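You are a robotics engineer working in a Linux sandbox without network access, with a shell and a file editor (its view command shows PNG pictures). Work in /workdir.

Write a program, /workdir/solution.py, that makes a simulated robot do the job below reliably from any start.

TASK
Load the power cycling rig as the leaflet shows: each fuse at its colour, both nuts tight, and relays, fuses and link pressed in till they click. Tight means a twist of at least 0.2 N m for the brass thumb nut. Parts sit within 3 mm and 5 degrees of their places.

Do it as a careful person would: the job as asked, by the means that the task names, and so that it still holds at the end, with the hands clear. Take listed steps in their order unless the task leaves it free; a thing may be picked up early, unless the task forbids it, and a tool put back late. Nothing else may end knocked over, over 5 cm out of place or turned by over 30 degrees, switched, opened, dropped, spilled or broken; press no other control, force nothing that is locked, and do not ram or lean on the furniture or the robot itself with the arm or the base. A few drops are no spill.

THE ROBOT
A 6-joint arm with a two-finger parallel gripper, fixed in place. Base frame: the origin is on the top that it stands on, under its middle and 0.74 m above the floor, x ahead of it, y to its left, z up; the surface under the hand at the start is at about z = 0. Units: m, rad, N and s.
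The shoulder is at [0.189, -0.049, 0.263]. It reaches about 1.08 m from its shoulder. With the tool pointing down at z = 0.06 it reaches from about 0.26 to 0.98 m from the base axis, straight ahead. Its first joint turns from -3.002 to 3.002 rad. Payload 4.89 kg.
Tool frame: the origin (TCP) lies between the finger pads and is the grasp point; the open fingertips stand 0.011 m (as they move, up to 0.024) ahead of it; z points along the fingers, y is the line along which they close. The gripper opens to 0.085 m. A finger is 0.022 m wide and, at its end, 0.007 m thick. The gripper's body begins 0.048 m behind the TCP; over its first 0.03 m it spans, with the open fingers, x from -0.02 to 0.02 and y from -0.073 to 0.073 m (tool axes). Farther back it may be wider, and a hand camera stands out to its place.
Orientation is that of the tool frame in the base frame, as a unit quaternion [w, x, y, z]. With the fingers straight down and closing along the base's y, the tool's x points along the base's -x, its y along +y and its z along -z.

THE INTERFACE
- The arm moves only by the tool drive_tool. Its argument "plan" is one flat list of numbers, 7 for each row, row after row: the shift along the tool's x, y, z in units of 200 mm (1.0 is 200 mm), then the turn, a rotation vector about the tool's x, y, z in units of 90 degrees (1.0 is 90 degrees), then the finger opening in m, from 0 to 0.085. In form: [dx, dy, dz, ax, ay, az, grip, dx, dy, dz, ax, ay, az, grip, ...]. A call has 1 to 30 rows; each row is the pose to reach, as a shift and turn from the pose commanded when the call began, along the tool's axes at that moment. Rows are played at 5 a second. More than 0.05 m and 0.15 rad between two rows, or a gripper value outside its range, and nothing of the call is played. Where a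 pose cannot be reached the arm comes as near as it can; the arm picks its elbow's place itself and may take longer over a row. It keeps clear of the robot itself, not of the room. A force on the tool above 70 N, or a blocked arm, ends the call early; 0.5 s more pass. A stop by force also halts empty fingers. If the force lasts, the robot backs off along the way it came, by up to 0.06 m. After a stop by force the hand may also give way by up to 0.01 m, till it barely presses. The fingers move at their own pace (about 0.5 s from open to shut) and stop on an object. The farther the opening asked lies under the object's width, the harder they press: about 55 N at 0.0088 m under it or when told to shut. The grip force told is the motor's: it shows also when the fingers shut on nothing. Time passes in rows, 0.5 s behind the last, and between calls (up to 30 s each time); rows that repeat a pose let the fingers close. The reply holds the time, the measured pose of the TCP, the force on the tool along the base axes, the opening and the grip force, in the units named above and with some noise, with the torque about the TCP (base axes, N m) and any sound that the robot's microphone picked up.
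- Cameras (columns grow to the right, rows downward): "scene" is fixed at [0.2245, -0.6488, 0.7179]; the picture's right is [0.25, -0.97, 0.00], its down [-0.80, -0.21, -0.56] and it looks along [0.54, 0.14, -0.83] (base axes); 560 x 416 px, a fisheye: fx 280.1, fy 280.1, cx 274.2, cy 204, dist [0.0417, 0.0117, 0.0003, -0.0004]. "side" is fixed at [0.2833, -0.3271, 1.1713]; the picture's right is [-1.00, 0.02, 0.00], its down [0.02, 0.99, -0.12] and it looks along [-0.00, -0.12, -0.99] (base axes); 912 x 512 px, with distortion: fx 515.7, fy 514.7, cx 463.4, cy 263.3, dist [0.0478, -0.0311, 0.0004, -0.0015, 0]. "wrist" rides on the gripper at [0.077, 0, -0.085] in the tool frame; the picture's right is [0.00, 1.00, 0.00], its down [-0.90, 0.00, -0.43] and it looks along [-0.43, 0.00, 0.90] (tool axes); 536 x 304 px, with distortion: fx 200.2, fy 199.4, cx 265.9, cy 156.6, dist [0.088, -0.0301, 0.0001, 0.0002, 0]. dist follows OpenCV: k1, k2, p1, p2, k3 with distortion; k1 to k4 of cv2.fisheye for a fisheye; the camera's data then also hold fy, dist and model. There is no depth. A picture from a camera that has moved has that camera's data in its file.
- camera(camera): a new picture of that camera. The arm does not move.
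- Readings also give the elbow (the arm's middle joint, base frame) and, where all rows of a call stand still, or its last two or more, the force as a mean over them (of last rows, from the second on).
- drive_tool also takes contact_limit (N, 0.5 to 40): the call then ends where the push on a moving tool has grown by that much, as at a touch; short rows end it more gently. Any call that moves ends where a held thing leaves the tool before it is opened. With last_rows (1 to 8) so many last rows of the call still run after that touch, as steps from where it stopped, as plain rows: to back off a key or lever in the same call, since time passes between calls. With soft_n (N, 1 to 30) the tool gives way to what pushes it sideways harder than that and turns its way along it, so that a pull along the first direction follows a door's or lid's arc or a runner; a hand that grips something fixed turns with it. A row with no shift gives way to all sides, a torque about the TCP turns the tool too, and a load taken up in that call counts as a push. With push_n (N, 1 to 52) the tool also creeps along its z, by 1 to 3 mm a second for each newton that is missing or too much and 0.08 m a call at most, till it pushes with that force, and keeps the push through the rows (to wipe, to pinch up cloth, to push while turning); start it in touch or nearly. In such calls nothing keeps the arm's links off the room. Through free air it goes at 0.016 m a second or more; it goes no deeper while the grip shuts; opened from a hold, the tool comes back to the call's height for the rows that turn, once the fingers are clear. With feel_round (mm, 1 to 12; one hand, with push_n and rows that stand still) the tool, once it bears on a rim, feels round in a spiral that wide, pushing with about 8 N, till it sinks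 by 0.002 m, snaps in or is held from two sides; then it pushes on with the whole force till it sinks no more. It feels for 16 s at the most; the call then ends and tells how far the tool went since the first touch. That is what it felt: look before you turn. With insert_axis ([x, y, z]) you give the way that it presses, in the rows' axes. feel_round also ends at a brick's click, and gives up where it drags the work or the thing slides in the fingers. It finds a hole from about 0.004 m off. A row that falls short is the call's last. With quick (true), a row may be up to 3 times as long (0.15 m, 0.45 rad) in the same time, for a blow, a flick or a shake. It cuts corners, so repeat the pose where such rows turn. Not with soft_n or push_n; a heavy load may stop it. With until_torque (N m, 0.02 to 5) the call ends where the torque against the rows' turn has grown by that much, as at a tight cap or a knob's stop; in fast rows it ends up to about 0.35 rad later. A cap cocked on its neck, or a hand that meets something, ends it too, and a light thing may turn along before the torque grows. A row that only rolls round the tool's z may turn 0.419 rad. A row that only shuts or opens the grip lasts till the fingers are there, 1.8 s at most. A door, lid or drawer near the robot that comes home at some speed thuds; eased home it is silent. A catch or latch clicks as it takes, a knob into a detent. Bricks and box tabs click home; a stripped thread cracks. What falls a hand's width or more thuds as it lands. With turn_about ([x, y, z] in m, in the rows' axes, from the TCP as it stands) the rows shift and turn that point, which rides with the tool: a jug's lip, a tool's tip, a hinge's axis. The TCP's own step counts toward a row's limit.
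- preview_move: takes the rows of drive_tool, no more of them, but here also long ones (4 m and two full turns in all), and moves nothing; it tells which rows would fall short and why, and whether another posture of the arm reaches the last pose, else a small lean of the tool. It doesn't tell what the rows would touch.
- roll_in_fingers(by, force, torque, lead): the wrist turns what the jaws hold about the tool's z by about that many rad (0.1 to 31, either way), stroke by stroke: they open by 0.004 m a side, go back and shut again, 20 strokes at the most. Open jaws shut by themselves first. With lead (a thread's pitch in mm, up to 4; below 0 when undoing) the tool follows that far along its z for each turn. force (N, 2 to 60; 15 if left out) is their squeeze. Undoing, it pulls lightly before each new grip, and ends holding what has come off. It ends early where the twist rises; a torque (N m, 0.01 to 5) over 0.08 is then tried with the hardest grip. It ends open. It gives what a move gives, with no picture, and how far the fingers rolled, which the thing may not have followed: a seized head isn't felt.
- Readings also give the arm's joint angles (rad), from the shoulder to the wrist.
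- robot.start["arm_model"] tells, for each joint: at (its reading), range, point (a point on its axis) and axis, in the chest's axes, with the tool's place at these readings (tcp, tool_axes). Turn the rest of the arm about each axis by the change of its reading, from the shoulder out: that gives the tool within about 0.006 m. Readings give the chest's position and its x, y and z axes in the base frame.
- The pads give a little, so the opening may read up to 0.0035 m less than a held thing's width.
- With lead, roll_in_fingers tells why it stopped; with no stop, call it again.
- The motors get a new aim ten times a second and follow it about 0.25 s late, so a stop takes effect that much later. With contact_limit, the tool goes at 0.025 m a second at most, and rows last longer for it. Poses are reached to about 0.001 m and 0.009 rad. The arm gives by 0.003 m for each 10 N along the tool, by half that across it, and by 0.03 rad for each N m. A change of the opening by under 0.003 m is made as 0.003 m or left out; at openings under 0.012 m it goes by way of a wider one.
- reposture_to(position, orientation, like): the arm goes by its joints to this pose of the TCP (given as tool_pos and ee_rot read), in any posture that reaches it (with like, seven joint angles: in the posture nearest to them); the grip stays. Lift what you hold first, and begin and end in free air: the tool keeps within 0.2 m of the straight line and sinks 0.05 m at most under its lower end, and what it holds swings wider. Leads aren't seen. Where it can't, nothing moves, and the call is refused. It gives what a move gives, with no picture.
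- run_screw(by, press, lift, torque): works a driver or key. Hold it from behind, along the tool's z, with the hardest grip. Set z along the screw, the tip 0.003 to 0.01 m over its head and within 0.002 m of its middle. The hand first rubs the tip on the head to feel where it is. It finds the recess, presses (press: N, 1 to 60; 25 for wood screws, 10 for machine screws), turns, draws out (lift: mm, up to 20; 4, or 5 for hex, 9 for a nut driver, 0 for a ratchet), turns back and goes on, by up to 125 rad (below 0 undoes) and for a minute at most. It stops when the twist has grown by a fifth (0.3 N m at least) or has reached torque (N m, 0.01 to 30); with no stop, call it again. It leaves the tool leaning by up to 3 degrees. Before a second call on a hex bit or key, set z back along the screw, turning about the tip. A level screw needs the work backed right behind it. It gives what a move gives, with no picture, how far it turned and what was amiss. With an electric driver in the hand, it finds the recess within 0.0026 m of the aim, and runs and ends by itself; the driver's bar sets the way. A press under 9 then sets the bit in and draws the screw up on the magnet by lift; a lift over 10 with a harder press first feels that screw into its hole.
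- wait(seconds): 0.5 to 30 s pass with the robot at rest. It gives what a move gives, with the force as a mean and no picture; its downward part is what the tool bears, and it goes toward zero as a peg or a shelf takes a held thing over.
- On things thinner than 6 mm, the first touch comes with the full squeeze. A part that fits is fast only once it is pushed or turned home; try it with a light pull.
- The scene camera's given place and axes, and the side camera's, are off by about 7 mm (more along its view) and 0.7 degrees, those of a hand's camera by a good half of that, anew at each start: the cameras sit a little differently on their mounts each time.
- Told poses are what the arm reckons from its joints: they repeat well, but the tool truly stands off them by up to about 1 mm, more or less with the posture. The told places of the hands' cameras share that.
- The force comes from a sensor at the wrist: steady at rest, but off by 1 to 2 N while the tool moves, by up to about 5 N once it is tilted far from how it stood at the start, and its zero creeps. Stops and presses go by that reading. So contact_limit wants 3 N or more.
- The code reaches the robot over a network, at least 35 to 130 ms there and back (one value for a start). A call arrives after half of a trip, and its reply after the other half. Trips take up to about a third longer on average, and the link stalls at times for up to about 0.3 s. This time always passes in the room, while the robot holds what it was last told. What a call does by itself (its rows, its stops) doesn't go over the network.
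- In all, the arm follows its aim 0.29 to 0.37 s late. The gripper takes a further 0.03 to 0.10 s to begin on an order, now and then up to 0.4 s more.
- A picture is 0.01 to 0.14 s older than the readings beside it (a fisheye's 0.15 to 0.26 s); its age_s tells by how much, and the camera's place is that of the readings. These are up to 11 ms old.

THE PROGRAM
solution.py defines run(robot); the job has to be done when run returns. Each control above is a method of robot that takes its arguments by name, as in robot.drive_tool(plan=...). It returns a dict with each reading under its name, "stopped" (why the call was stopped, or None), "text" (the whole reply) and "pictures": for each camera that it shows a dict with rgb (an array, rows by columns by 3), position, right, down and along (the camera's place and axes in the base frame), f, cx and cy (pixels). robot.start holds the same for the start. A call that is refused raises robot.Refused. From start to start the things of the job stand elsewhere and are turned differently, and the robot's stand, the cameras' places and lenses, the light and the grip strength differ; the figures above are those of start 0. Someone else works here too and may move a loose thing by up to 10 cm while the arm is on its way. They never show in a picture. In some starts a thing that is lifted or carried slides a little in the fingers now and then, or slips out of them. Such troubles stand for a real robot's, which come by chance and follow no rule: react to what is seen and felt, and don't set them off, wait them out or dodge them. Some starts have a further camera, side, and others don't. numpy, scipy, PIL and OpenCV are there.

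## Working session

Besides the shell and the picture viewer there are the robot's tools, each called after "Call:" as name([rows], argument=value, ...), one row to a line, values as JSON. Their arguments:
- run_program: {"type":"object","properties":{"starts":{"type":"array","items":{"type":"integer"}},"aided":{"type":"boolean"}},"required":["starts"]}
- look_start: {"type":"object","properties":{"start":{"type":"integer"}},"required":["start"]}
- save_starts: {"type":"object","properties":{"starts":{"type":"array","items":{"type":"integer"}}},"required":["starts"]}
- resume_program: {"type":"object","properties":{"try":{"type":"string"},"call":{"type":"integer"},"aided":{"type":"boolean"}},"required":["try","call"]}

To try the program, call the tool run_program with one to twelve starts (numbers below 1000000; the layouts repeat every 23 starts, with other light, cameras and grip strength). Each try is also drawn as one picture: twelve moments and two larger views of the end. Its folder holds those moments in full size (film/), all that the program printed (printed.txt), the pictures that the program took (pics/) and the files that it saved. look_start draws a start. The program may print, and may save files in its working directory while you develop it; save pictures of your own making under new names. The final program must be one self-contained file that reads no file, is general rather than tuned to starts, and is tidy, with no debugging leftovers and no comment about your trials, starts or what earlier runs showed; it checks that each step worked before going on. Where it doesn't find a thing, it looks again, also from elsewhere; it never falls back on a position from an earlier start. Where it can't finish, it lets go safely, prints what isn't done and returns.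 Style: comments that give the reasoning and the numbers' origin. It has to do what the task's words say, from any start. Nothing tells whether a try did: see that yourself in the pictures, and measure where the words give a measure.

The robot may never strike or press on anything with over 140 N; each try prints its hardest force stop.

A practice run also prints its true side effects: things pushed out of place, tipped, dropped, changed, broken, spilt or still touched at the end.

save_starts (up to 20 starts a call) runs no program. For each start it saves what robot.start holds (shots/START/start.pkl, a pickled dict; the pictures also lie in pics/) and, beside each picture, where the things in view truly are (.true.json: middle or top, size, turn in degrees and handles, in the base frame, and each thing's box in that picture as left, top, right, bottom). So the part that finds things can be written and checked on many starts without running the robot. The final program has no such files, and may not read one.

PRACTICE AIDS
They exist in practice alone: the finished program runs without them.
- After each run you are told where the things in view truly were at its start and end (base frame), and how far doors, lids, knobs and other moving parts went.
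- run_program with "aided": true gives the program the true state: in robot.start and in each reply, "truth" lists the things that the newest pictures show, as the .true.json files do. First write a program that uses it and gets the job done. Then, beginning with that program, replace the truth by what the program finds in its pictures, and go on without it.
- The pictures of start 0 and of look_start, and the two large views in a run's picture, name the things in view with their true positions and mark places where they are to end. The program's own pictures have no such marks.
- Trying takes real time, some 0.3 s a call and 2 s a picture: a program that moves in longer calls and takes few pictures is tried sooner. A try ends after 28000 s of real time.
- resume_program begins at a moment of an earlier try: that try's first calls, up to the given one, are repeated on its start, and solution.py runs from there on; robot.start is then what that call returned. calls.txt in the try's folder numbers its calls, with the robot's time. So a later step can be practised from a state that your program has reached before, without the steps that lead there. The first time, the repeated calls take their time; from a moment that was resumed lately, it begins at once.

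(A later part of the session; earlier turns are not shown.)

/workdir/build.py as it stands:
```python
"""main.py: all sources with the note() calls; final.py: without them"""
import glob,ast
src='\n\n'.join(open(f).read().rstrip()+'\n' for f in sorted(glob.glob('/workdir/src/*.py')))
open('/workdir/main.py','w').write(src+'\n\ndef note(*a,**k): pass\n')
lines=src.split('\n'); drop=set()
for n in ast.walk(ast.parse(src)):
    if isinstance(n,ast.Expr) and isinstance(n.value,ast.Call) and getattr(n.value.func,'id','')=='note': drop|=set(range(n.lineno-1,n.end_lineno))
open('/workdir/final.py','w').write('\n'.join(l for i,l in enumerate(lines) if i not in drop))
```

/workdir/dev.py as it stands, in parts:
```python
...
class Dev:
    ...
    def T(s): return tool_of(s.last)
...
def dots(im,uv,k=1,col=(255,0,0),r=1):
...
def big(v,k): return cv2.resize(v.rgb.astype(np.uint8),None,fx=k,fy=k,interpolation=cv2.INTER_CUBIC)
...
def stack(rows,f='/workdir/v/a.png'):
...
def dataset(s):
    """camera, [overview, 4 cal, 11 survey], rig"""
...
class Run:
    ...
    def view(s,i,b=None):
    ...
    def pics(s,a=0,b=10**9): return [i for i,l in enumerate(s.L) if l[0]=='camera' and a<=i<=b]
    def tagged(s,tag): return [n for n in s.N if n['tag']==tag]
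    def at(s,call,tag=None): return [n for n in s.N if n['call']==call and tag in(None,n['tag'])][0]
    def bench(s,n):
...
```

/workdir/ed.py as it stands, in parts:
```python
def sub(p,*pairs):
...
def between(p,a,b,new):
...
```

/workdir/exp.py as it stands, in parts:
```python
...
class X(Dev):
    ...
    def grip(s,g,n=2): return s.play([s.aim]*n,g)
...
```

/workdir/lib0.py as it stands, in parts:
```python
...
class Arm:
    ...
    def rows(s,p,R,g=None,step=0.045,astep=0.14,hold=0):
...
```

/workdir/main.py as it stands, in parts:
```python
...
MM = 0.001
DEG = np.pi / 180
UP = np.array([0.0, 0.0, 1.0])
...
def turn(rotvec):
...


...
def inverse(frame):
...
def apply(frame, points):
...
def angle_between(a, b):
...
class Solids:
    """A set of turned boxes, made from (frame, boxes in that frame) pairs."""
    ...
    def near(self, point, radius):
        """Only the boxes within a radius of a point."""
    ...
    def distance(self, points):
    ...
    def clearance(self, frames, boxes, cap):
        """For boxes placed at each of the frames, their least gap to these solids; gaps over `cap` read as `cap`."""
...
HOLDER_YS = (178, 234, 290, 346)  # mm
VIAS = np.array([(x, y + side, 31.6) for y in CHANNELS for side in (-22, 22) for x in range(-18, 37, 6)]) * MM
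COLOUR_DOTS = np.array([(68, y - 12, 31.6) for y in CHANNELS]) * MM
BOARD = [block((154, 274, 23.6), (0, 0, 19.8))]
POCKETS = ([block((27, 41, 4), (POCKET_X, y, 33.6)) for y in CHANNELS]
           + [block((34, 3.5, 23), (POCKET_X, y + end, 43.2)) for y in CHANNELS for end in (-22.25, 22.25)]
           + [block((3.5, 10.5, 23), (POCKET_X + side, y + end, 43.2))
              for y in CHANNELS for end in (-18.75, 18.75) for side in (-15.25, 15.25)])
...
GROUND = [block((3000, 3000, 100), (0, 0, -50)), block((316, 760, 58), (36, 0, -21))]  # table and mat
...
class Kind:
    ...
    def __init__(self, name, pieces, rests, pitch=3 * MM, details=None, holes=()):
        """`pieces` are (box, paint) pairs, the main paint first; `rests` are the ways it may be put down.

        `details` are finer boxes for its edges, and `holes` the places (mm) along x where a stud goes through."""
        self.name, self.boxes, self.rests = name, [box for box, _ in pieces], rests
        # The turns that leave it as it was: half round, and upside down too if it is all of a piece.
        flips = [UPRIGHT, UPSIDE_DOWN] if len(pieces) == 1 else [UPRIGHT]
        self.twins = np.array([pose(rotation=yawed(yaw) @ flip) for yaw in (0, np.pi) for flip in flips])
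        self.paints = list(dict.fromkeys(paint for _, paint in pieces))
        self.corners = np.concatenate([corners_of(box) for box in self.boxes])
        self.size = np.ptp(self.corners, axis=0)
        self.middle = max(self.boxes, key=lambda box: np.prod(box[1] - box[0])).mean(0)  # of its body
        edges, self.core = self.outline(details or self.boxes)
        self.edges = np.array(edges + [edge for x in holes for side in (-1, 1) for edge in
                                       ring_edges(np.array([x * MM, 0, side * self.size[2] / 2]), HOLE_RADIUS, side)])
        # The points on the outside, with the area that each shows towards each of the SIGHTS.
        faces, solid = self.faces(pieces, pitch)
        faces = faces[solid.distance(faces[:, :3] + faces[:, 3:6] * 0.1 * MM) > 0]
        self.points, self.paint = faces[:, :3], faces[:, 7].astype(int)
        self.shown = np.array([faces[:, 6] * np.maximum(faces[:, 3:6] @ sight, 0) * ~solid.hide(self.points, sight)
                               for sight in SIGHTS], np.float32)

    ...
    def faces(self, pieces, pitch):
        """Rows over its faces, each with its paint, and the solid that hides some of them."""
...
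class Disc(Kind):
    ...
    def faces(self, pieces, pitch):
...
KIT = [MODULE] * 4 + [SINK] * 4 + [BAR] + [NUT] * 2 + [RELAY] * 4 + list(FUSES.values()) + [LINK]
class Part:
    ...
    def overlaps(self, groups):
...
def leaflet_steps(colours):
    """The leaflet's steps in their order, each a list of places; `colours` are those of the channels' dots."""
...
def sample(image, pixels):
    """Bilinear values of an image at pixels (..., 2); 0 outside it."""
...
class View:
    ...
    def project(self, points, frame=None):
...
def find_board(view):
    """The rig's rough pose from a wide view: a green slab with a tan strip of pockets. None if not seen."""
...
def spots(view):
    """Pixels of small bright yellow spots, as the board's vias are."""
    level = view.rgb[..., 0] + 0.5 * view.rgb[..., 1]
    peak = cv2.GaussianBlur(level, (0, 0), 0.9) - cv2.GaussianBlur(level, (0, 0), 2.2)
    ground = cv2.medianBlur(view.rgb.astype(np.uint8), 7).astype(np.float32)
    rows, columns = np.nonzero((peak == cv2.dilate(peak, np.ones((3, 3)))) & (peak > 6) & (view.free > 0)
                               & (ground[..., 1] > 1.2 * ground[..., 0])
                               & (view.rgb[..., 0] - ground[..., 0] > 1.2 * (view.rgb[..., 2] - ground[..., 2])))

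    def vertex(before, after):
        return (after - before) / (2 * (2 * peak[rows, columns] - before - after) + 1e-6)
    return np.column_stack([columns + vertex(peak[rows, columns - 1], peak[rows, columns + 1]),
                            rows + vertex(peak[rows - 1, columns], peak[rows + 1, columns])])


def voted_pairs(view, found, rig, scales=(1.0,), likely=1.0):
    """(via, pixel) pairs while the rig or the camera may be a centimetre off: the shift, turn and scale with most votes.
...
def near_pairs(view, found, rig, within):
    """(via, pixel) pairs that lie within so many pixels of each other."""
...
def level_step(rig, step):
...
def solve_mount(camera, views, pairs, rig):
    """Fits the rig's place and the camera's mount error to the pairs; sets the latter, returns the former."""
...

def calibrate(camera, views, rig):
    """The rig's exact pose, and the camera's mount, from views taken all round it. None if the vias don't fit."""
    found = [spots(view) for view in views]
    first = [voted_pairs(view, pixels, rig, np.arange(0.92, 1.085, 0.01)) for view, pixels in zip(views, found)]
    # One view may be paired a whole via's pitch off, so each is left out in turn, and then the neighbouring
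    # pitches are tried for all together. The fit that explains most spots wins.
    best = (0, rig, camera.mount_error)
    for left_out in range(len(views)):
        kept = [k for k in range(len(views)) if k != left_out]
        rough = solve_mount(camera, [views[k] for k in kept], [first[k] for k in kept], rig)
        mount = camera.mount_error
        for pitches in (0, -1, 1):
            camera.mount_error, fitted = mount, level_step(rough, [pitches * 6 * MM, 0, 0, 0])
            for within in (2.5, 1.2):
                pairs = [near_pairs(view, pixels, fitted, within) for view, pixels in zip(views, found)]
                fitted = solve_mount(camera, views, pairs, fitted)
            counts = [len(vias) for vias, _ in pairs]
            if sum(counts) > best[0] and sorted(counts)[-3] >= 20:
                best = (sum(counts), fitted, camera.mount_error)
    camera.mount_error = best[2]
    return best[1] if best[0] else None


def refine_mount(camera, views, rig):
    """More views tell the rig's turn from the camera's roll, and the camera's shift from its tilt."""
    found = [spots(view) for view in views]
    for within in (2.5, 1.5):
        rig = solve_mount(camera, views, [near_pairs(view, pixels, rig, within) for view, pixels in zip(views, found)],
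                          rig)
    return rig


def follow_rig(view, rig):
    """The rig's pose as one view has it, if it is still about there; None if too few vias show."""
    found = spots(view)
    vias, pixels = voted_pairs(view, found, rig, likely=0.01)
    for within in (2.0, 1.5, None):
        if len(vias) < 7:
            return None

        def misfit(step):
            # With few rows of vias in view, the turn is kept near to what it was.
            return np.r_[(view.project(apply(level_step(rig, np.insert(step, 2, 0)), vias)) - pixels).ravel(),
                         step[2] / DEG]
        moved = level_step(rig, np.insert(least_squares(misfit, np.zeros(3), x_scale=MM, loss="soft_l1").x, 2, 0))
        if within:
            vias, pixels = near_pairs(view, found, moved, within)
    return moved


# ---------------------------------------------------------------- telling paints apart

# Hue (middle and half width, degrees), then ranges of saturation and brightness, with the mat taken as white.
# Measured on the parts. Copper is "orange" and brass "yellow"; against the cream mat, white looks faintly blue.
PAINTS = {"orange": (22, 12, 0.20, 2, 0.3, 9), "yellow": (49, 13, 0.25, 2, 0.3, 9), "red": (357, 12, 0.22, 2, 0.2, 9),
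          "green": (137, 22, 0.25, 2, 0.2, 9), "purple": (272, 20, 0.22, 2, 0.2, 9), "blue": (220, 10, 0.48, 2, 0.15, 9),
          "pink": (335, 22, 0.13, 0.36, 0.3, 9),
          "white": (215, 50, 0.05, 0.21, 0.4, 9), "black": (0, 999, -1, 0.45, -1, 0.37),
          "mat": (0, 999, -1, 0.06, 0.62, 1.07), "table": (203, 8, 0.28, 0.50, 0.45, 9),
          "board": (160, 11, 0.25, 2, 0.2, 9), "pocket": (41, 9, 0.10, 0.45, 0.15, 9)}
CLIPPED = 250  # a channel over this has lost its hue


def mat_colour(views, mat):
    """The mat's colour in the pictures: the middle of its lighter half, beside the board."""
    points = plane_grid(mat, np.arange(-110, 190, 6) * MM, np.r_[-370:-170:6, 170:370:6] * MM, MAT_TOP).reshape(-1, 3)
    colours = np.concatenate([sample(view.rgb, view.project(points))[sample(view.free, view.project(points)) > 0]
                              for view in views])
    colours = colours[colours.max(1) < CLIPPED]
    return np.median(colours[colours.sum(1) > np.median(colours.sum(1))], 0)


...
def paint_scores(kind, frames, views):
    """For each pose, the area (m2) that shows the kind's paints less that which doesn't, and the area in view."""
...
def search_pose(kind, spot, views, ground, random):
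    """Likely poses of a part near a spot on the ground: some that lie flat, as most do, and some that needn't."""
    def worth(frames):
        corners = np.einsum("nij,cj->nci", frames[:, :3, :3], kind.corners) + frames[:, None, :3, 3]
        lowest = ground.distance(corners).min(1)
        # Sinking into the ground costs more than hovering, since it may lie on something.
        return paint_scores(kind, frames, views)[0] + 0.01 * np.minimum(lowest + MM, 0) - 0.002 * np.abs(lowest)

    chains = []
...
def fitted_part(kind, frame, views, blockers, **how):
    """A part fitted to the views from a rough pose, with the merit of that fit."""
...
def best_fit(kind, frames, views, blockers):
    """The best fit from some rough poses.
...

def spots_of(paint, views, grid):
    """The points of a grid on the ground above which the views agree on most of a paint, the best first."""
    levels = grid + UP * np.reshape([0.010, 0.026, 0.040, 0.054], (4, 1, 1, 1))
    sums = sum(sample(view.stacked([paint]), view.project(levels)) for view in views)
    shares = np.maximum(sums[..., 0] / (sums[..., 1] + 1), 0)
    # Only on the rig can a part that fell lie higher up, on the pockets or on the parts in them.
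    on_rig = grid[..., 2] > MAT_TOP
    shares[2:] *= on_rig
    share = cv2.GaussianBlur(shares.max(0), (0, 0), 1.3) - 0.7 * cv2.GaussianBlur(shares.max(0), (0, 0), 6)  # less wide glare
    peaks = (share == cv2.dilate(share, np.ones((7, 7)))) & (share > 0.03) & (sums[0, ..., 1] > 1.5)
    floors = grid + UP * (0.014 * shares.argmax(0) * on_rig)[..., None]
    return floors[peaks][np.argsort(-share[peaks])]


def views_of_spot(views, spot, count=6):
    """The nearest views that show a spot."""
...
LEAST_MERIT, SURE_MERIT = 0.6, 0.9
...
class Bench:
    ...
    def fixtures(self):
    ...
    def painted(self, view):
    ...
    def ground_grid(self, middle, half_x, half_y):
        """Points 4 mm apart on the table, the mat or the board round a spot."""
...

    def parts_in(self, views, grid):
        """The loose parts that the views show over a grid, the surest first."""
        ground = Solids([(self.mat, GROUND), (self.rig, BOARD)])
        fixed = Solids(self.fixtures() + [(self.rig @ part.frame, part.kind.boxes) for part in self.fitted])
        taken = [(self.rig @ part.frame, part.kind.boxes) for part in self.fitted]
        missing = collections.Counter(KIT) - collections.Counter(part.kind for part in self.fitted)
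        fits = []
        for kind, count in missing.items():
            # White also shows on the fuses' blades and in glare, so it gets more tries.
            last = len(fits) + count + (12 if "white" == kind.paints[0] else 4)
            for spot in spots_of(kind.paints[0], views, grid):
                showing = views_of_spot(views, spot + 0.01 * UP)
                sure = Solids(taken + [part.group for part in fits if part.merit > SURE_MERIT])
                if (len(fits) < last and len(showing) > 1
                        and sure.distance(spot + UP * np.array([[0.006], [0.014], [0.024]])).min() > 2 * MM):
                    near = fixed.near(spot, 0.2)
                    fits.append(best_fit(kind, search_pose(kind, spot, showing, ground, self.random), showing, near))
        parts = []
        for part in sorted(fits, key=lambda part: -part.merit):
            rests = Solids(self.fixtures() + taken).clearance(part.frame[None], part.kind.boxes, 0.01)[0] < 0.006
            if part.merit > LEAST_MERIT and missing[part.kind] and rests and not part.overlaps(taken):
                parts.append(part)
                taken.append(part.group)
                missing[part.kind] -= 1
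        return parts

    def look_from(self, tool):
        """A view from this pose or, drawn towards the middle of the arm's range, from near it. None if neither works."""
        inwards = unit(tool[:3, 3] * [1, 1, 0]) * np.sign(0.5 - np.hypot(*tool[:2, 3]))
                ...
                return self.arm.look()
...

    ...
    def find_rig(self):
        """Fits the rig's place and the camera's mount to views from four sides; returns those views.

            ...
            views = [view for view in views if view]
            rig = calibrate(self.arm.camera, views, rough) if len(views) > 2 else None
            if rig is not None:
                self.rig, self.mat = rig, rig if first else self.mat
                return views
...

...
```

View /workdir/v/a.png

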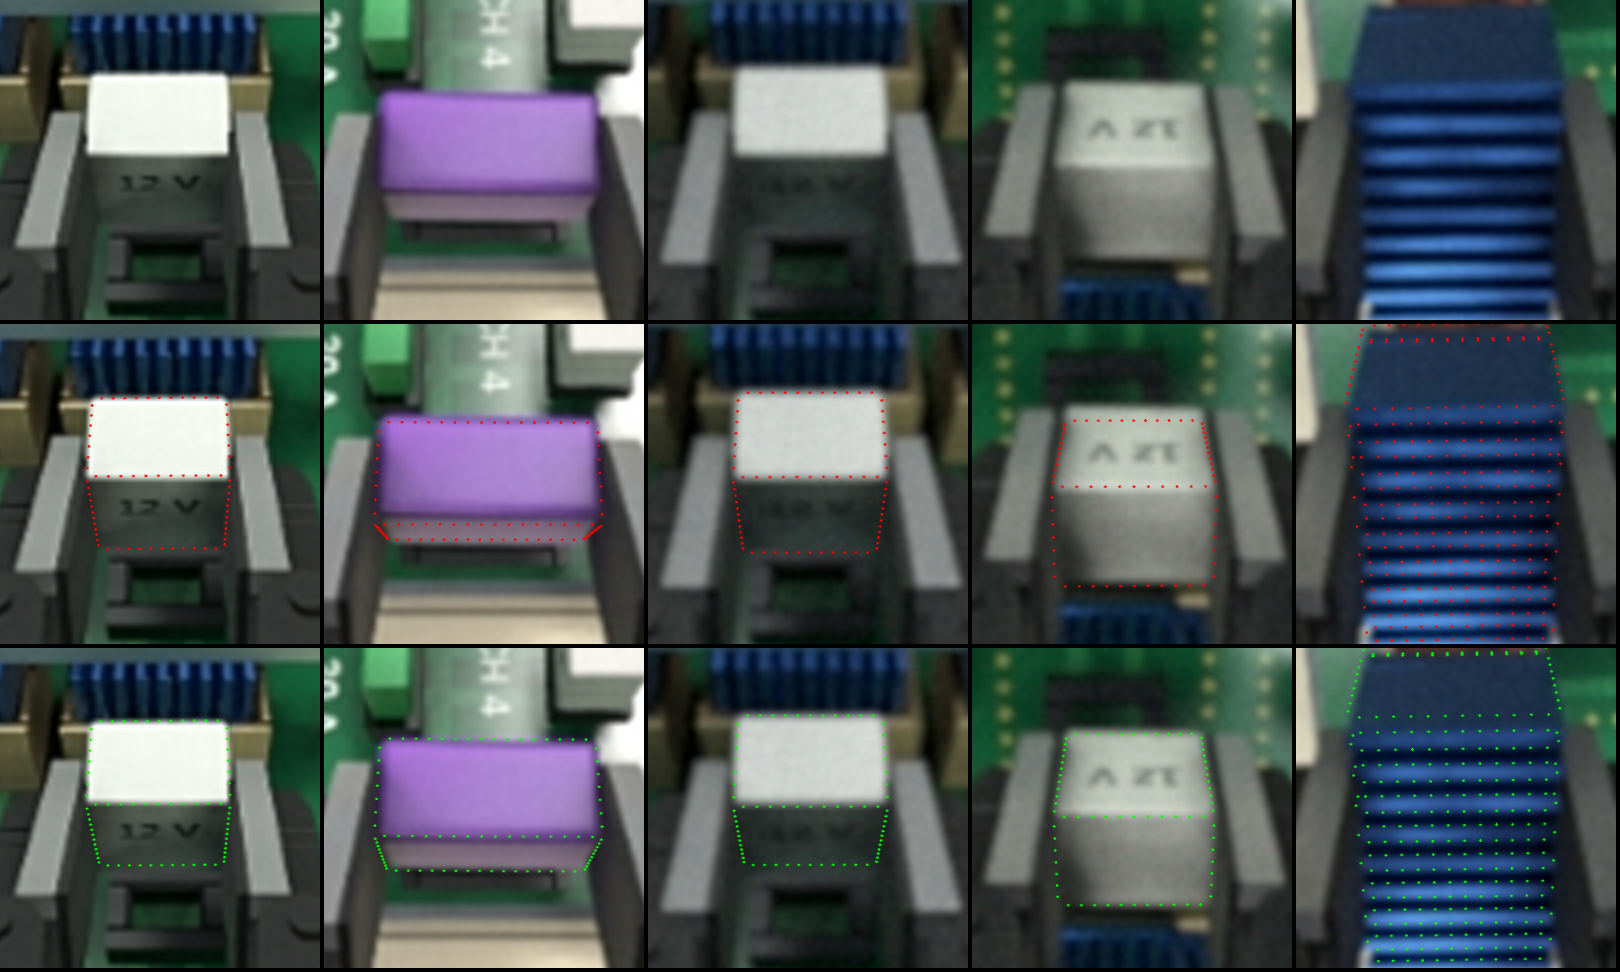

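```bash
cd /workdir; export OMP_NUM_THREADS=1 OPENBLAS_NUM_THREADS=1
cat > t45.py <<'E'
# vias paired in hover views
from dev import *
import main; main.note=lambda *a,**k:None
for r in sys.argv[1:]:
    R=Run(r); out=[]
    for n in R.tagged('hover'):
        R.cam.mount_error=n['mount']; v=R.view(n['keep'][3][1]); out.append(len(near_pairs(v,spots(v),n['rig'],1.5)[0]))
    print(r[-2:],out[:32])
E
python3 t45.py 021_start4{4,5,6,7,8} 022_start{49,50,52,53,56}; cat > t44.py <<'E'
from dev import *
import main; main.note=lambda *a,**k:None
R=Run('022_start53'); n=R.at(808,'move'); B=R.bench(n); rows=[]
for c in R.pics(809,814):
    v=R.view(c); im=big(v,7); dots(im,spots(v),7,(255,0,0),r=6); rows.append(im[7*110:7*210,7*170:7*270])
stack([rows])
E
python3 t44.py
```

```text
44 [47, 51, 43, 22, 49, 55, 44, 23, 42, 30, 44, 41, 25, 18, 19, 24, 35, 46]
45 [47, 54, 42, 23, 49, 56, 46, 23, 44, 33, 45, 37, 21, 7, 15, 11, 38, 38]
46 [42, 17, 18, 19, 35, 48, 50, 42, 47]
47 [33, 19, 22, 17, 55, 55, 56, 52, 40, 44, 35]
48 [29, 19, 11, 11, 36, 26, 34, 37, 36, 29]
49 [47, 53, 43, 22, 47, 56, 46, 23, 43, 31, 20, 32, 16, 14, 25, 34, 34, 33, 54, 37, 35, 34, 45]
50 [47, 53, 43, 23, 49, 55, 44, 23, 43, 23, 19, 38, 33, 10, 18, 33, 42, 38, 34, 36]
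52 [48, 54, 41, 25, 48, 54, 42, 32, 42, 31, 47, 30, 20, 17, 16, 14, 39, 38, 51, 36, 37, 40, 37, 40]
53 [48, 54, 45, 23, 48, 54, 43, 23, 42, 43, 42, 43, 43, 41, 31, 20, 39, 27, 9, 19]
56 [48, 54, 44, 47, 53, 41, 23, 42, 30, 20, 41, 15, 19, 23, 17, 15, 18, 20, 30, 38, 8, 7, 48, 32, 34, 32]
```

View /workdir/v/a.png

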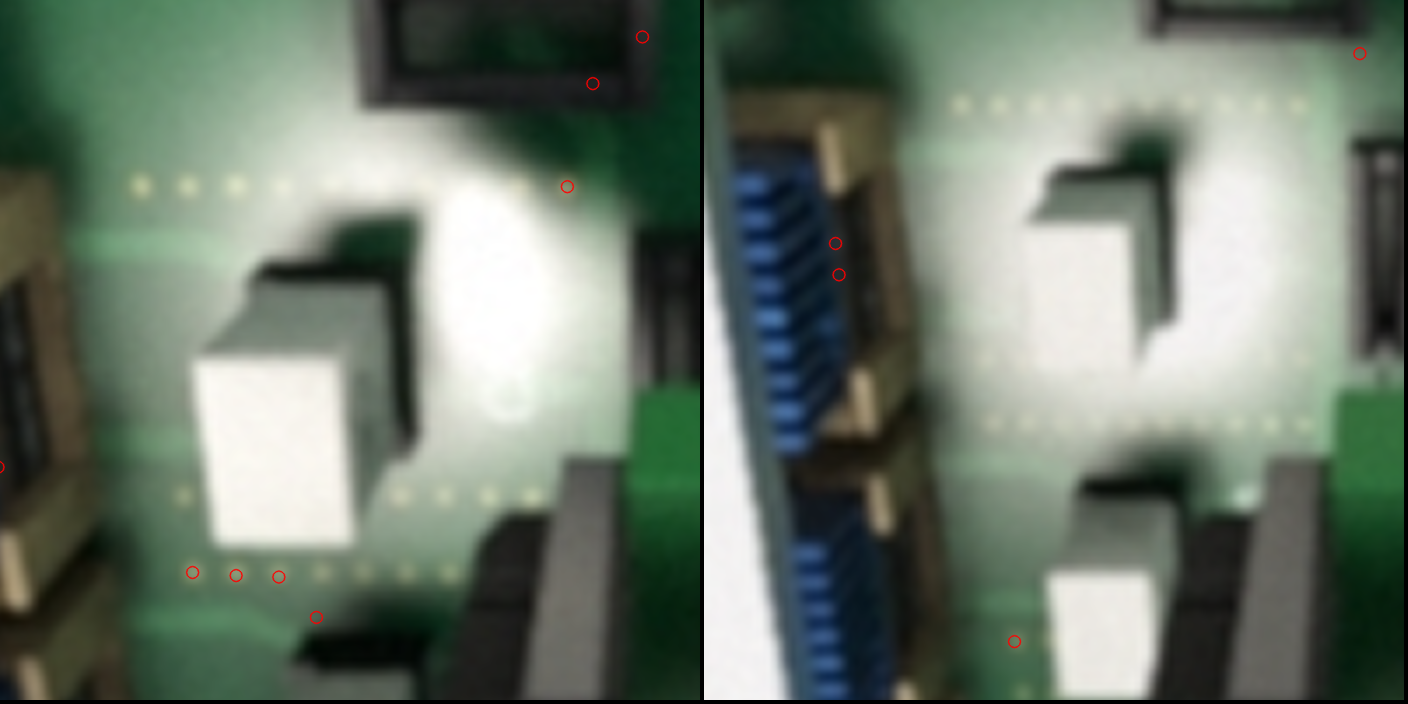

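```bash
cd /workdir; export OMP_NUM_THREADS=1 OPENBLAS_NUM_THREADS=1; cp -r src src_022; cat > e1.py <<'E'
from ed import *
sub('40_rig.py',
("""                               & (ground[..., 1] > 1.2 * ground[..., 0])
""","""                               & (ground[..., 1] > 1.02 * ground[..., 0])  # glare leaves only a hint of green
"""))
between('40_rig.py','def calibrate(','def refine_mount(','''def via_tally(view, found, rig):
    """The vias that show where a pose of the rig has them, less those that it has on plain green."""
    pixels = view.project(apply(rig, VIAS))
    shown = np.linalg.norm(pixels[:, None] - found, axis=-1).min(1, initial=99) < 1.2
    red, green, _ = sample(view.rgb, pixels).T
    return shown.sum() - (~shown & (green > 1.6 * red) & (sample(view.free, pixels) > 0)).sum()


def calibrate(camera, views, rig):
    """The rig's exact pose, and the camera's mount, from views taken all round it. None if the vias don't fit."""
    found = [spots(view) for view in views]
    first = [voted_pairs(view, pixels, rig, np.arange(0.92, 1.085, 0.01)) for view, pixels in zip(views, found)]

    def tallies(rig):
        return sorted(via_tally(view, pixels, rig) for view, pixels in zip(views, found))

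    def pitches_from(rig, most):
        return [level_step(rig, [pitches * 6 * MM, 0, 0, 0]) for pitches in range(-most, most + 1)]
    # One view may be paired a whole via's pitch off, so each is left out in turn. All of them together may be
    # off by several, where a part lies on the rows' ends.
    best = (0, None, camera.mount_error)
    for left_out in range(len(views)):
        kept = [k for k in range(len(views)) if k != left_out]
        rough = solve_mount(camera, [views[k] for k in kept], [first[k] for k in kept], rig)
        mount = camera.mount_error
        for fitted in pitches_from(rough, 1):
            camera.mount_error = mount
            for within in (2.5, 1.2):
                pairs = [near_pairs(view, pixels, fitted, within) for view, pixels in zip(views, found)]
                fitted = solve_mount(camera, views, pairs, fitted)
            fitted = max(pitches_from(fitted, 3), key=lambda rig: sum(tallies(rig)))
            if sum(tallies(fitted)) > best[0] and tallies(fitted)[-3] >= 12:
                best = (sum(tallies(fitted)), fitted, camera.mount_error)
    camera.mount_error = best[2]
    return best[1]


''')
E
cat ed.py; PYTHONPATH=/workdir python3 e1.py && python3 build.py; cat > t46.py <<'E'
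# re-run calibrate on every logged find_rig
from dev import *
import main; main.note=lambda *a,**k:None
def report(tag,cam,V,rough,ref):
    t=time.time(); rig=calibrate(cam,V,rough)
    if rig is None: print(tag,'NONE'); return
    F=[spots(v) for v in V]; T=[sum(via_tally(v,f,level_step(rig,[p*.006,0,0,0])) for v,f in zip(V,F)) for p in (-2,-1,0,1,2)]
    print(tag,((inverse(ref)@rig)[:3,3]/MM).round(1),[int(via_tally(v,f,rig)) for v,f in zip(V,F)],np.array(T)-T[2],'%.0fs'%(time.time()-t))
for r in sys.argv[1:]:
    if r.isdigit():
        cam,V,rig=dataset(int(r)); cam.mount_error=np.zeros(6); report(r,cam,V[1:5],find_board(V[0]),rig); continue
    R=Run(r); S=R.tagged('survey')
    for n in S[:1]+S[1:][-1:]+S[1:-1][:1]:
        R.cam.mount_error=n['mount']*(n is not S[0]); V=[R.view(i) for _,i in n['keep'][:4]]; report(r[-2:]+':%d'%n['call'],R.cam,V,S[0]['rig'],S[0]['rig'])
E
python3 t46.py 022_start{50,52,53,54,55,56,57} 0 5 13 15 23 24 25 26 27 28 29 30 31 32 33 34 35 37; python3 t45.py 021_start45 022_start{50,53,56}
```

```text
def sub(p,*pairs):
    p='/workdir/src/'+p; s=open(p).read()
    for a,b in pairs:
        assert a in s,(p,a)
        s=s.replace(a,b)
    open(p,'w').write(s)
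def between(p,a,b,new):
    p='/workdir/src/'+p; s=open(p).read(); i=s.index(a); j=s.index(b,i) if b else len(s)
    open(p,'w').write(s[:i]+new+s[j:])
50:50 [ 0.  -0.  -0.1] [69, 78, 71, 68] [-73 -47   0 -50 -96] 2s
50:707 [ 0.6  0.6 -0.2] [67, 70, 62, 59] [-72 -47   0 -50 -94] 2s
50:558 [ 0.4  0.8 -0.3] [68, 74, 67, 64] [-74 -46   0 -50 -97] 2s
52:50 [-0.   0.   0.1] [68, 76, 68, 73] [-85 -56   0 -51 -98] 2s
52:1219 [-0.2  0.8 -0.2] [60, 63, 65, 61] [-87 -54   0 -50 -93] 2s
52:623 [-0.2  0.3 -0.2] [66, 67, 67, 69] [-85 -53   0 -51 -98] 2s
53:50 [ 0.   0.1 -0.1] [70, 77, 72, 65] [ -75  -48    0  -55 -104] 1s
53:432 [ 0.1  0.1 -0.4] [68, 76, 71, 69] [ -84  -48    0  -54 -102] 1s
54:50 [-0.  0.  0.] [71, 76, 70, 69] [ -79  -50    0  -55 -103] 2s
54:854 [-0.1 -0.   0. ] [58, 67, 59, 63] [-71 -45   0 -47 -88] 2s
54:185 [-0.1  0.1 -0.2] [58, 65, 60, 62] [-73 -45   0 -46 -87] 1s
55:50 [ 0.2  0.  -0.4] [69, 77, 70, 73] [-79 -53   0 -51 -95] 2s
55:1079 [ 3.   1.6 -9.4] [53, -48, 51, 48] [-14  -3   0 -21 -49] 3s
55:374 [ 0.1  0.1 -0.2] [54, 60, 49, 53] [-62 -28   0 -23 -36] 2s
56:50 [-0. -0.  0.] [72, 73, 73, 73] [ -83  -53    0  -54 -102] 2s
56:1651 [ 0.4  6.  -0.6] [63, 59, 59, 61] [-76 -50   0 -52 -96] 1s
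56:156 [ 0.2 -0.2 -0.6] [70, 73, 71, 74] [ -82  -52    0  -54 -102] 1s
57:50 [ 0.1  0.  -0.2] [70, 75, 68, 67] [-74 -45   0 -49 -92] 2s
57:1157 [ 0.  -0.2 -0.1] [60, 62, 61, 70] [-87 -51   0 -36 -72] 2s
57:277 [ 0. -0.  0.] [54, 66, 59, 54] [-48 -33   0 -49 -96] 2s
0 [ 0. -0. -0.] [69, 76, 72, 71] [ -79  -52    0  -55 -103] 3s
5 [ 0.   0.1 -0. ] [68, 79, 70, 75] [ -81  -53    0  -52 -101] 2s
13 [0. 0. 0.] [70, 80, 69, 68] [-77 -50   0 -50 -98] 1s
15 [-0.   0.1  0.1] [70, 74, 71, 68] [ -77  -49    0  -54 -106] 2s
23 [-0.   0.1  0.1] [69, 76, 72, 71] [ -80  -51    0  -54 -103] 2s
24 [ 0.  0. -0.] [69, 79, 70, 73] [ -79  -52    0  -52 -100] 2s
25 [ 0.   0.1 -0. ] [69, 76, 77, 78] [ -88  -58    0  -53 -101] 2s
26 [ 0.  -0.   0.1] [68, 78, 68, 66] [-75 -48   0 -52 -97] 2s
27 [0. 0. 0.] [69, 77, 70, 80] [-87 -56   0 -50 -97] 2s
28 [ 0.1  0.  -0.3] [69, 79, 69, 74] [ -83  -55    0  -52 -100] 2s
29 [ 0.  -0.  -0.1] [69, 76, 69, 75] [-82 -52   0 -51 -97] 2s
30 [ 0.  -0.  -0.1] [69, 76, 70, 74] [ -87  -58    0  -52 -100] 2s
31 [ 0. -0. -0.] [66, 77, 69, 69] [ -82  -56    0  -52 -100] 2s
32 [ 0.  -0.  -0.1] [68, 77, 70, 74] [-82 -56   0 -52 -96] 2s
33 [-0.1 -0.   0.1] [74, 75, 73, 73] [ -83  -53    0  -56 -104] 2s
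34 [ 0.2 -0.  -0.2] [69, 76, 72, 71] [ -77  -48    0  -52 -101] 2s
35 [-0.   0.   0.1] [70, 75, 71, 69] [-82 -54   0 -51 -95] 2s
37 [ 0. -0. -0.] [68, 77, 69, 69] [-74 -48   0 -48 -93] 2s
45 [47, 54, 42, 23, 49, 56, 46, 23, 44, 33, 46, 37, 21, 7, 15, 15, 38, 38]
50 [47, 53, 43, 23, 49, 55, 44, 23, 43, 31, 19, 38, 35, 10, 18, 45, 43, 39, 35, 36]
53 [48, 54, 45, 23, 48, 54, 43, 23, 42, 43, 42, 43, 43, 41, 31, 20, 41, 31, 9, 20]
56 [48, 54, 44, 47, 53, 41, 23, 42, 30, 20, 41, 15, 19, 23, 17, 18, 20, 21, 30, 47, 14, 16, 59, 33, 35, 34]
```

```bash
cd /workdir; export OMP_NUM_THREADS=1 OPENBLAS_NUM_THREADS=1; cp src_022/40_rig.py src/40_rig.py; cat > e1.py <<'E'
from ed import *
sub('40_rig.py',
("""                               & (ground[..., 1] > 1.2 * ground[..., 0])
""","""                               & (ground[..., 1] > 1.02 * ground[..., 0])  # glare leaves only a hint of green
"""),
('''def follow_rig(view, rig):
''','''def follow_rig(view, rig, likely=0.01):
'''),
('voted_pairs(view, found, rig, likely=0.01)','voted_pairs(view, found, rig, likely=likely)'),
('''    return moved
''','''    return moved


def via_tally(view, found, rig):
    """The vias that show where a pose of the rig has them, less those that it has on plain green."""
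    pixels = view.project(apply(rig, VIAS))
    shown = np.linalg.norm(pixels[:, None] - found, axis=-1).min(1, initial=99) < 1.5
    red, green, _ = sample(view.rgb, pixels).T
    return shown.sum() - (~shown & (green > 1.6 * red) & (sample(view.free, pixels) > 0)).sum()


def find_again(views, rig):
    """The rig's pose from several views, once the camera's mount is known. None if the vias don't fit.

    Where a fallen part hides the ends of their rows, a view alone may be several pitches off."""
    found, best = [spots(view) for view in views], (20 * len(views), None)
    for followed in [follow_rig(view, rig, likely=1.0) for view in views]:
        for pitches in range(-3, 4) if followed is not None else ():
            guess = level_step(followed, [pitches * VIA_PITCH, 0, 0, 0])
            tally = sum(via_tally(view, pixels, guess) for view, pixels in zip(views, found))
            if tally > best[0]:
                best = (tally, guess)
    return best[1]
'''),
('[pitches * 6 * MM, 0, 0, 0]','[pitches * VIA_PITCH, 0, 0, 0]'))
sub('10_model.py',('VIAS = np','VIA_PITCH = 6 * MM\nVIAS = np'))
E
PYTHONPATH=/workdir python3 e1.py && python3 build.py; cat > t46.py <<'E'
# re-run calibrate / find_again on every logged find_rig
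from dev import *
import main; main.note=lambda *a,**k:None
def report(tag,f,V,ref):
    t=time.time(); rig=f()
    if rig is None: print(tag,'NONE'); return
    F=[spots(v) for v in V]; T=[sum(via_tally(v,f,level_step(rig,[p*.006,0,0,0])) for v,f in zip(V,F)) for p in (-1,0,1)]
    d=(inverse(ref)@rig)[:3,3]/MM
    print(tag,d.round(1) if abs(d).max()>0.6 else '',T[1],np.array(T)[::2]-T[1],end=' | ')
rng=np.random.default_rng(0)
for r in sys.argv[1:]:
    if r.isdigit():
        cam,V,rig=dataset(int(r)); cam.mount_error=np.zeros(6); report(r,lambda:calibrate(cam,V[1:5],find_board(V[0])),V[1:5],rig); continue
    R=Run(r); S=R.tagged('survey')
    for n in S:
        R.cam.mount_error=S[0]['mount']*(n is not S[0]); V=[R.view(i) for _,i in n['keep'][:4]]; rough=level_step(S[0]['rig'],rng.normal(size=4)*[.005,.005,0,.02])
        report(r[-2:]+':%d'%n['call'],lambda:calibrate(R.cam,V,rough) if n is S[0] else find_again(V,rough),V,S[0]['rig'])
    print()
E
python3 t46.py 022_start{50,52,53,54,55,56,57} 0 5 13 15 23 24 25 26 27 28 29 30 31 32 33 34 35 37
```

```text
50:50  286 [-47 -48] | 50:558 [0.1 0.7 0. ] 273 [-43 -50] | 50:707 [0.4 0.6 0. ] 258 [-45 -50] | 
52:50  285 [-56 -51] | 52:623  270 [-53 -51] | 52:699  268 [-53 -51] | 52:1142 [-0.3  1.   0. ] 252 [-55 -50] | 52:1219  252 [-53 -45] | 
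53:50  284 [-48 -55] | 53:432  282 [-48 -54] | 
54:50  286 [-50 -55] | 54:185  246 [-45 -47] | 54:259  246 [-45 -47] | 54:336  231 [-39 -44] | 54:419  247 [-45 -46] | 54:505  247 [-45 -47] | 54:551  247 [-44 -47] | 54:617  246 [-46 -46] | 54:674  246 [-46 -46] | 54:741  246 [-44 -48] | 54:787  246 [-47 -44] | 54:854  247 [-45 -47] | 
55:50  289 [-53 -51] | 55:374  218 [-28 -21] | 55:439  224 [-28 -22] | 55:504  224 [-28 -24] | 55:560  222 [-27 -24] | 55:635  224 [-28 -24] | 55:700  223 [-27 -24] | 55:773  224 [-28 -24] | 55:830  223 [-28 -24] | 55:903  225 [-28 -24] | 55:959  224 [-27 -24] | 55:1033  224 [-27 -24] | 55:1079  222 [-27 -24] | 
56:50  291 [-53 -54] | 56:156  288 [-52 -54] | 56:401  284 [-51 -53] | 56:506  286 [-49 -53] | 56:644  259 [-50 -51] | 56:1202 [0.4 0.7 0. ] 234 [-50 -51] | 56:1428 [0.3 6.1 0. ] 242 [-51 -52] | 56:1651 [0.5 6.1 0. ] 242 [-51 -52] | 
57:50  280 [-45 -49] | 57:277  235 [-33 -50] | 57:433  250 [-52 -34] | 57:509  250 [-52 -37] | 57:575  253 [-51 -37] | 57:648  252 [-52 -35] | 57:703  250 [-52 -37] | 57:776  249 [-51 -36] | 57:849  252 [-52 -35] | 57:923  251 [-51 -37] | 57:989  252 [-51 -35] | 57:1064  251 [-50 -35] | 57:1157  253 [-51 -36] | 
0  288 [-52 -55] | 5  292 [-53 -52] | 13  287 [-50 -50] | 15  283 [-49 -54] | 23  288 [-51 -55] | 24  291 [-52 -52] | 25  301 [-58 -53] | 26  280 [-48 -50] | 27  296 [-56 -50] | 28  292 [-55 -52] | 29  289 [-52 -51] | 30  289 [-58 -52] | 31  281 [-56 -52] | 32  289 [-56 -52] | 33  295 [-53 -56] | 34  288 [-48 -52] | 35  285 [-54 -51] | 37  283 [-48 -48] | 
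```

```bash
cd /workdir; export OMP_NUM_THREADS=1 OPENBLAS_NUM_THREADS=1; cat > t47.py <<'E'
# replay surveys with parts on the rig: RUN:call ... ; draws the rig
from dev import *
import main; main.note=lambda *a,**k:None
rows=[]; RR={}
for a in sys.argv[1:]:
    r,c=a.split(':'); R=RR.get(r) or Run('022_start'+r if r.isdigit() else r); RR={r:R}; S=R.tagged('survey'); n=R.at(int(c),'survey'); B=R.bench(n); B.colours=('orange','yellow','red','green')
    R.cam.mount_error=S[0]['mount']; V=[R.view(i) for _,i in n['keep']]; B.rig=refine_mount(R.cam,V,find_again(V[:4],B.rig)); V=[B.painted(v) for v in V]
    t=time.time(); P=B.parts_in(V,B.ground_grid(apply(B.mat,[0.07,0,0]),0.2,0.52))
    on=[p for p in P if (np.abs(apply(inverse(B.rig),p.frame[:3,3]))[:2]<[.09,.15]).all()]
    print(a,'%.0fs'%(time.time()-t),len(P)+len(B.fitted),'low',[(p.kind.name,'%.2f'%p.merit) for p in P if p.merit<.72],[(p.kind.name,'%.2f'%p.merit,(apply(inverse(B.rig),p.frame[:3,3])/MM).round().tolist(),round(angle_between(p.frame[:3,2],UP)/DEG)) for p in on],flush=True)
    out=[]
    for v in V[:4:2]:
        im=big(v,2)
        for p in on: dots(im,v.project(apply(p.frame,p.kind.edges[::2,:3])),2,r=0.6)
        c=(v.project(apply(B.rig,[0,0,.04]))*2).astype(int); c=np.clip(c,[250,150],[1072-250,608-150]); out.append(im[c[1]-150:c[1]+150,c[0]-250:c[0]+250])
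    rows.append(out)
stack([sum(rows[k:k+2],[]) for k in range(0,len(rows),2)],os.environ.get('OUT','/workdir/v/a.png'))
E
cat > e2.py <<'E'
from ed import *
sub('70_bench.py',
('''            rig = calibrate(self.arm.camera, views, rough) if len(views) > 2 else None
            if rig is not None:
''','''            if len(views) < 3:
                continue
            rig = calibrate(self.arm.camera, views, rough) if first else find_again(views, rough)
            if rig is not None:
'''),
('''"""Fits the rig's place and the camera's mount to views from four sides; returns those views.''',
 '''"""Fits the rig's place, and at first the camera's mount, to views from four sides; returns those views.'''))
between('70_bench.py','    def parts_in(','    def look_from(','''    def fits_of(self, kind, count, views, grid, known):
        """Fits for up to so many parts of a kind over a grid, and some for what only looks like one.

        `known` are the parts that are accounted for."""
        placed = [(self.rig @ part.frame, part.kind.boxes) for part in self.fitted]
        ground, fixed = Solids([(self.mat, GROUND), (self.rig, BOARD + POCKETS)] + placed), Solids(self.fixtures() + placed)
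        fits = []
        # One that fell may have landed in a place.
        for place in itertools.chain(*leaflet_steps(self.colours)):
            frame, showing = self.rig @ place.frame, views_of_spot(views, apply(self.rig, place.frame[:3, 3]))
            if place.kind is kind and len(showing) > 1 and not Part(kind, frame).overlaps(placed):
                fits.append(fitted_part(kind, frame, showing, fixed.near(frame[:3, 3], 0.2)))
        for paint in kind.wide_paints:
            alike = [part.group for part in known if paint in part.kind.wide_paints]
            # White also shows on the fuses' blades and in glare, so it gets more tries.
            last = len(fits) + count + (12 if paint == "white" else 4) + len(alike)
            for spot in spots_of(paint, views, grid, Solids(alike)):
                showing = views_of_spot(views, spot + 0.01 * UP)
                sure = Solids([part.group for part in fits if part.merit > SURE_MERIT])
                if (len(fits) < last and len(showing) > 1
                        and sure.distance(spot + UP * np.array([[0.006], [0.014], [0.024]])).min() > 2 * MM):
                    rough = search_pose(kind, spot, showing, ground.near(spot, 0.2), self.random)
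                    fits.append(best_fit(kind, rough, showing, fixed.near(spot, 0.2)))
            if sum(part.merit > SURE_MERIT for part in fits) >= count:
                break
        return fits

    def parts_in(self, views, grid):
        """The loose parts that the views show over a grid, the surest first."""
        known = [Part(part.kind, self.rig @ part.frame) for part in self.fitted]
        missing = collections.Counter(KIT) - collections.Counter(part.kind for part in self.fitted)
        fits, ground = [], Solids([(self.mat, GROUND), (self.rig, BOARD)])
        for kind, count in missing.items():
            fits += self.fits_of(kind, count, views, grid, known + [part for part in fits if part.merit > SURE_MERIT])
        for part in fits:
            # Ghosts, as of the mat's edge, tend to lie sunk in the ground.
            part.merit += 0.04 * min(ground.clearance(part.frame[None], part.kind.boxes, 0)[0] / MM + 2, 0)
        for part in sorted(fits, key=lambda part: -part.merit):
            taken = [other.group for other in known]
            rests = Solids(self.fixtures() + taken).clearance(part.frame[None], part.kind.boxes, 0.01)[0] < 0.006
            if part.merit > LEAST_MERIT and missing[part.kind] and rests and not part.overlaps(taken):
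                known.append(part)
                missing[part.kind] -= 1
        return known[len(self.fitted):]

''')
sub('15_parts.py',('''        self.shown = np''','''        self.wide_paints = [paint for k, paint in enumerate(self.paints)
                            if faces[self.paint == k, 6].sum() > 0.22 * faces[:, 6].sum()]
        self.shown = np'''))
sub('50_fit.py',
('''        corners = np.einsum("nij,cj->nci", frames[:, :3, :3], kind.corners) + frames[:, None, :3, 3]
        lowest = ground.distance(corners).min(1)
        # Sinking into the ground costs more than hovering, since it may lie on something.
        return paint_scores(kind, frames, views)[0] + 0.01 * np.minimum(lowest + MM, 0) - 0.002 * np.abs(lowest)
''','''        points = np.einsum("nij,cj->nci", frames[:, :3, :3], [*kind.corners, kind.middle]) + frames[:, None, :3, 3]
        lowest = ground.distance(points).min(1)
        # Sinking into the ground costs more than hovering, since it may lie on something.
        sunk = np.maximum(-lowest - MM, 0)
        return paint_scores(kind, frames, views)[0] - 0.002 * np.abs(lowest) - 0.01 * sunk - 8 * sunk ** 2
'''),
('''def spots_of(paint, views, grid):
    """The points of a grid on the ground above which the views agree on most of a paint, the best first."""''',
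'''def spots_of(paint, views, grid, known):
    """The points of a grid on the ground above which the views agree on a paint, outside `known` solids; best first."""'''),
('''    shares = np.maximum(sums[..., 0] / (sums[..., 1] + 1), 0)
''','''    shares = np.maximum(sums[..., 0] / (sums[..., 1] + 1), 0) * (known.distance(levels) > 5 * MM)
'''))
E
PYTHONPATH=/workdir python3 e2.py && python3 build.py && python3 -c "
from main import *
print([(k.name,k.wide_paints) for k in dict.fromkeys(KIT)])"; (OUT=v/a.png python3 t47.py 54:185 54:336 54:419 55:374 55:439 56:644 > o1.txt 2>&1 &  OUT=v/b.png python3 t47.py 57:277 57:433 57:509 58:279 58:347 56:1202 > o2.txt 2>&1; wait); cat o1.txt o2.txt
```

```text
[('module', ['orange', 'black']), ('heat sink', ['blue', 'pink']), ('clamp bar', ['white']), ('nut', ['yellow']), ('relay', ['white']), ('orange fuse', ['orange']), ('yellow fuse', ['yellow']), ('red fuse', ['red']), ('green fuse', ['green']), ('link', ['purple'])]
54:185 78s 20 low [] [('module', '0.97', [-9.0, -6.0, 43.0], 154)]
54:336 54s 20 low [] [('module', '1.08', [25.0, -76.0, 49.0], 7), ('module', '0.88', [-12.0, -7.0, 44.0], 174)]
54:419 51s 20 low [] [('module', '0.76', [-11.0, -8.0, 42.0], 160)]
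55:374 27s 20 low [] [('clamp bar', '0.94', [-18.0, 0.0, 37.0], 4)]
55:439 50s 20 low [] [('heat sink', '1.11', [-46.0, 28.0, 60.0], 0), ('heat sink', '1.06', [-46.0, -84.0, 60.0], 0), ('clamp bar', '0.90', [-19.0, 0.0, 36.0], 7)]
56:644 52s 19 low [] [('heat sink', '0.94', [4.0, -94.0, 51.0], 1)]
57:277 73s 20 low [] [('heat sink', '0.81', [28.0, -15.0, 49.0], 80)]
57:433 51s 19 low [('relay', '0.72')] [('heat sink', '0.88', [-35.0, 35.0, 84.0], 1)]
57:509 50s 19 low [] [('heat sink', '1.03', [-46.0, -84.0, 60.0], 0)]
58:279 53s 20 low [] [('heat sink', '1.01', [16.0, -132.0, 43.0], 1)]
58:347 49s 20 low [] [('heat sink', '1.14', [-46.0, -84.0, 60.0], 0)]
56:1202 24s 20 low [] [('relay', '0.92', [5.0, 84.0, 50.0], 1), ('relay', '0.84', [6.0, 31.0, 53.0], 22)]
```

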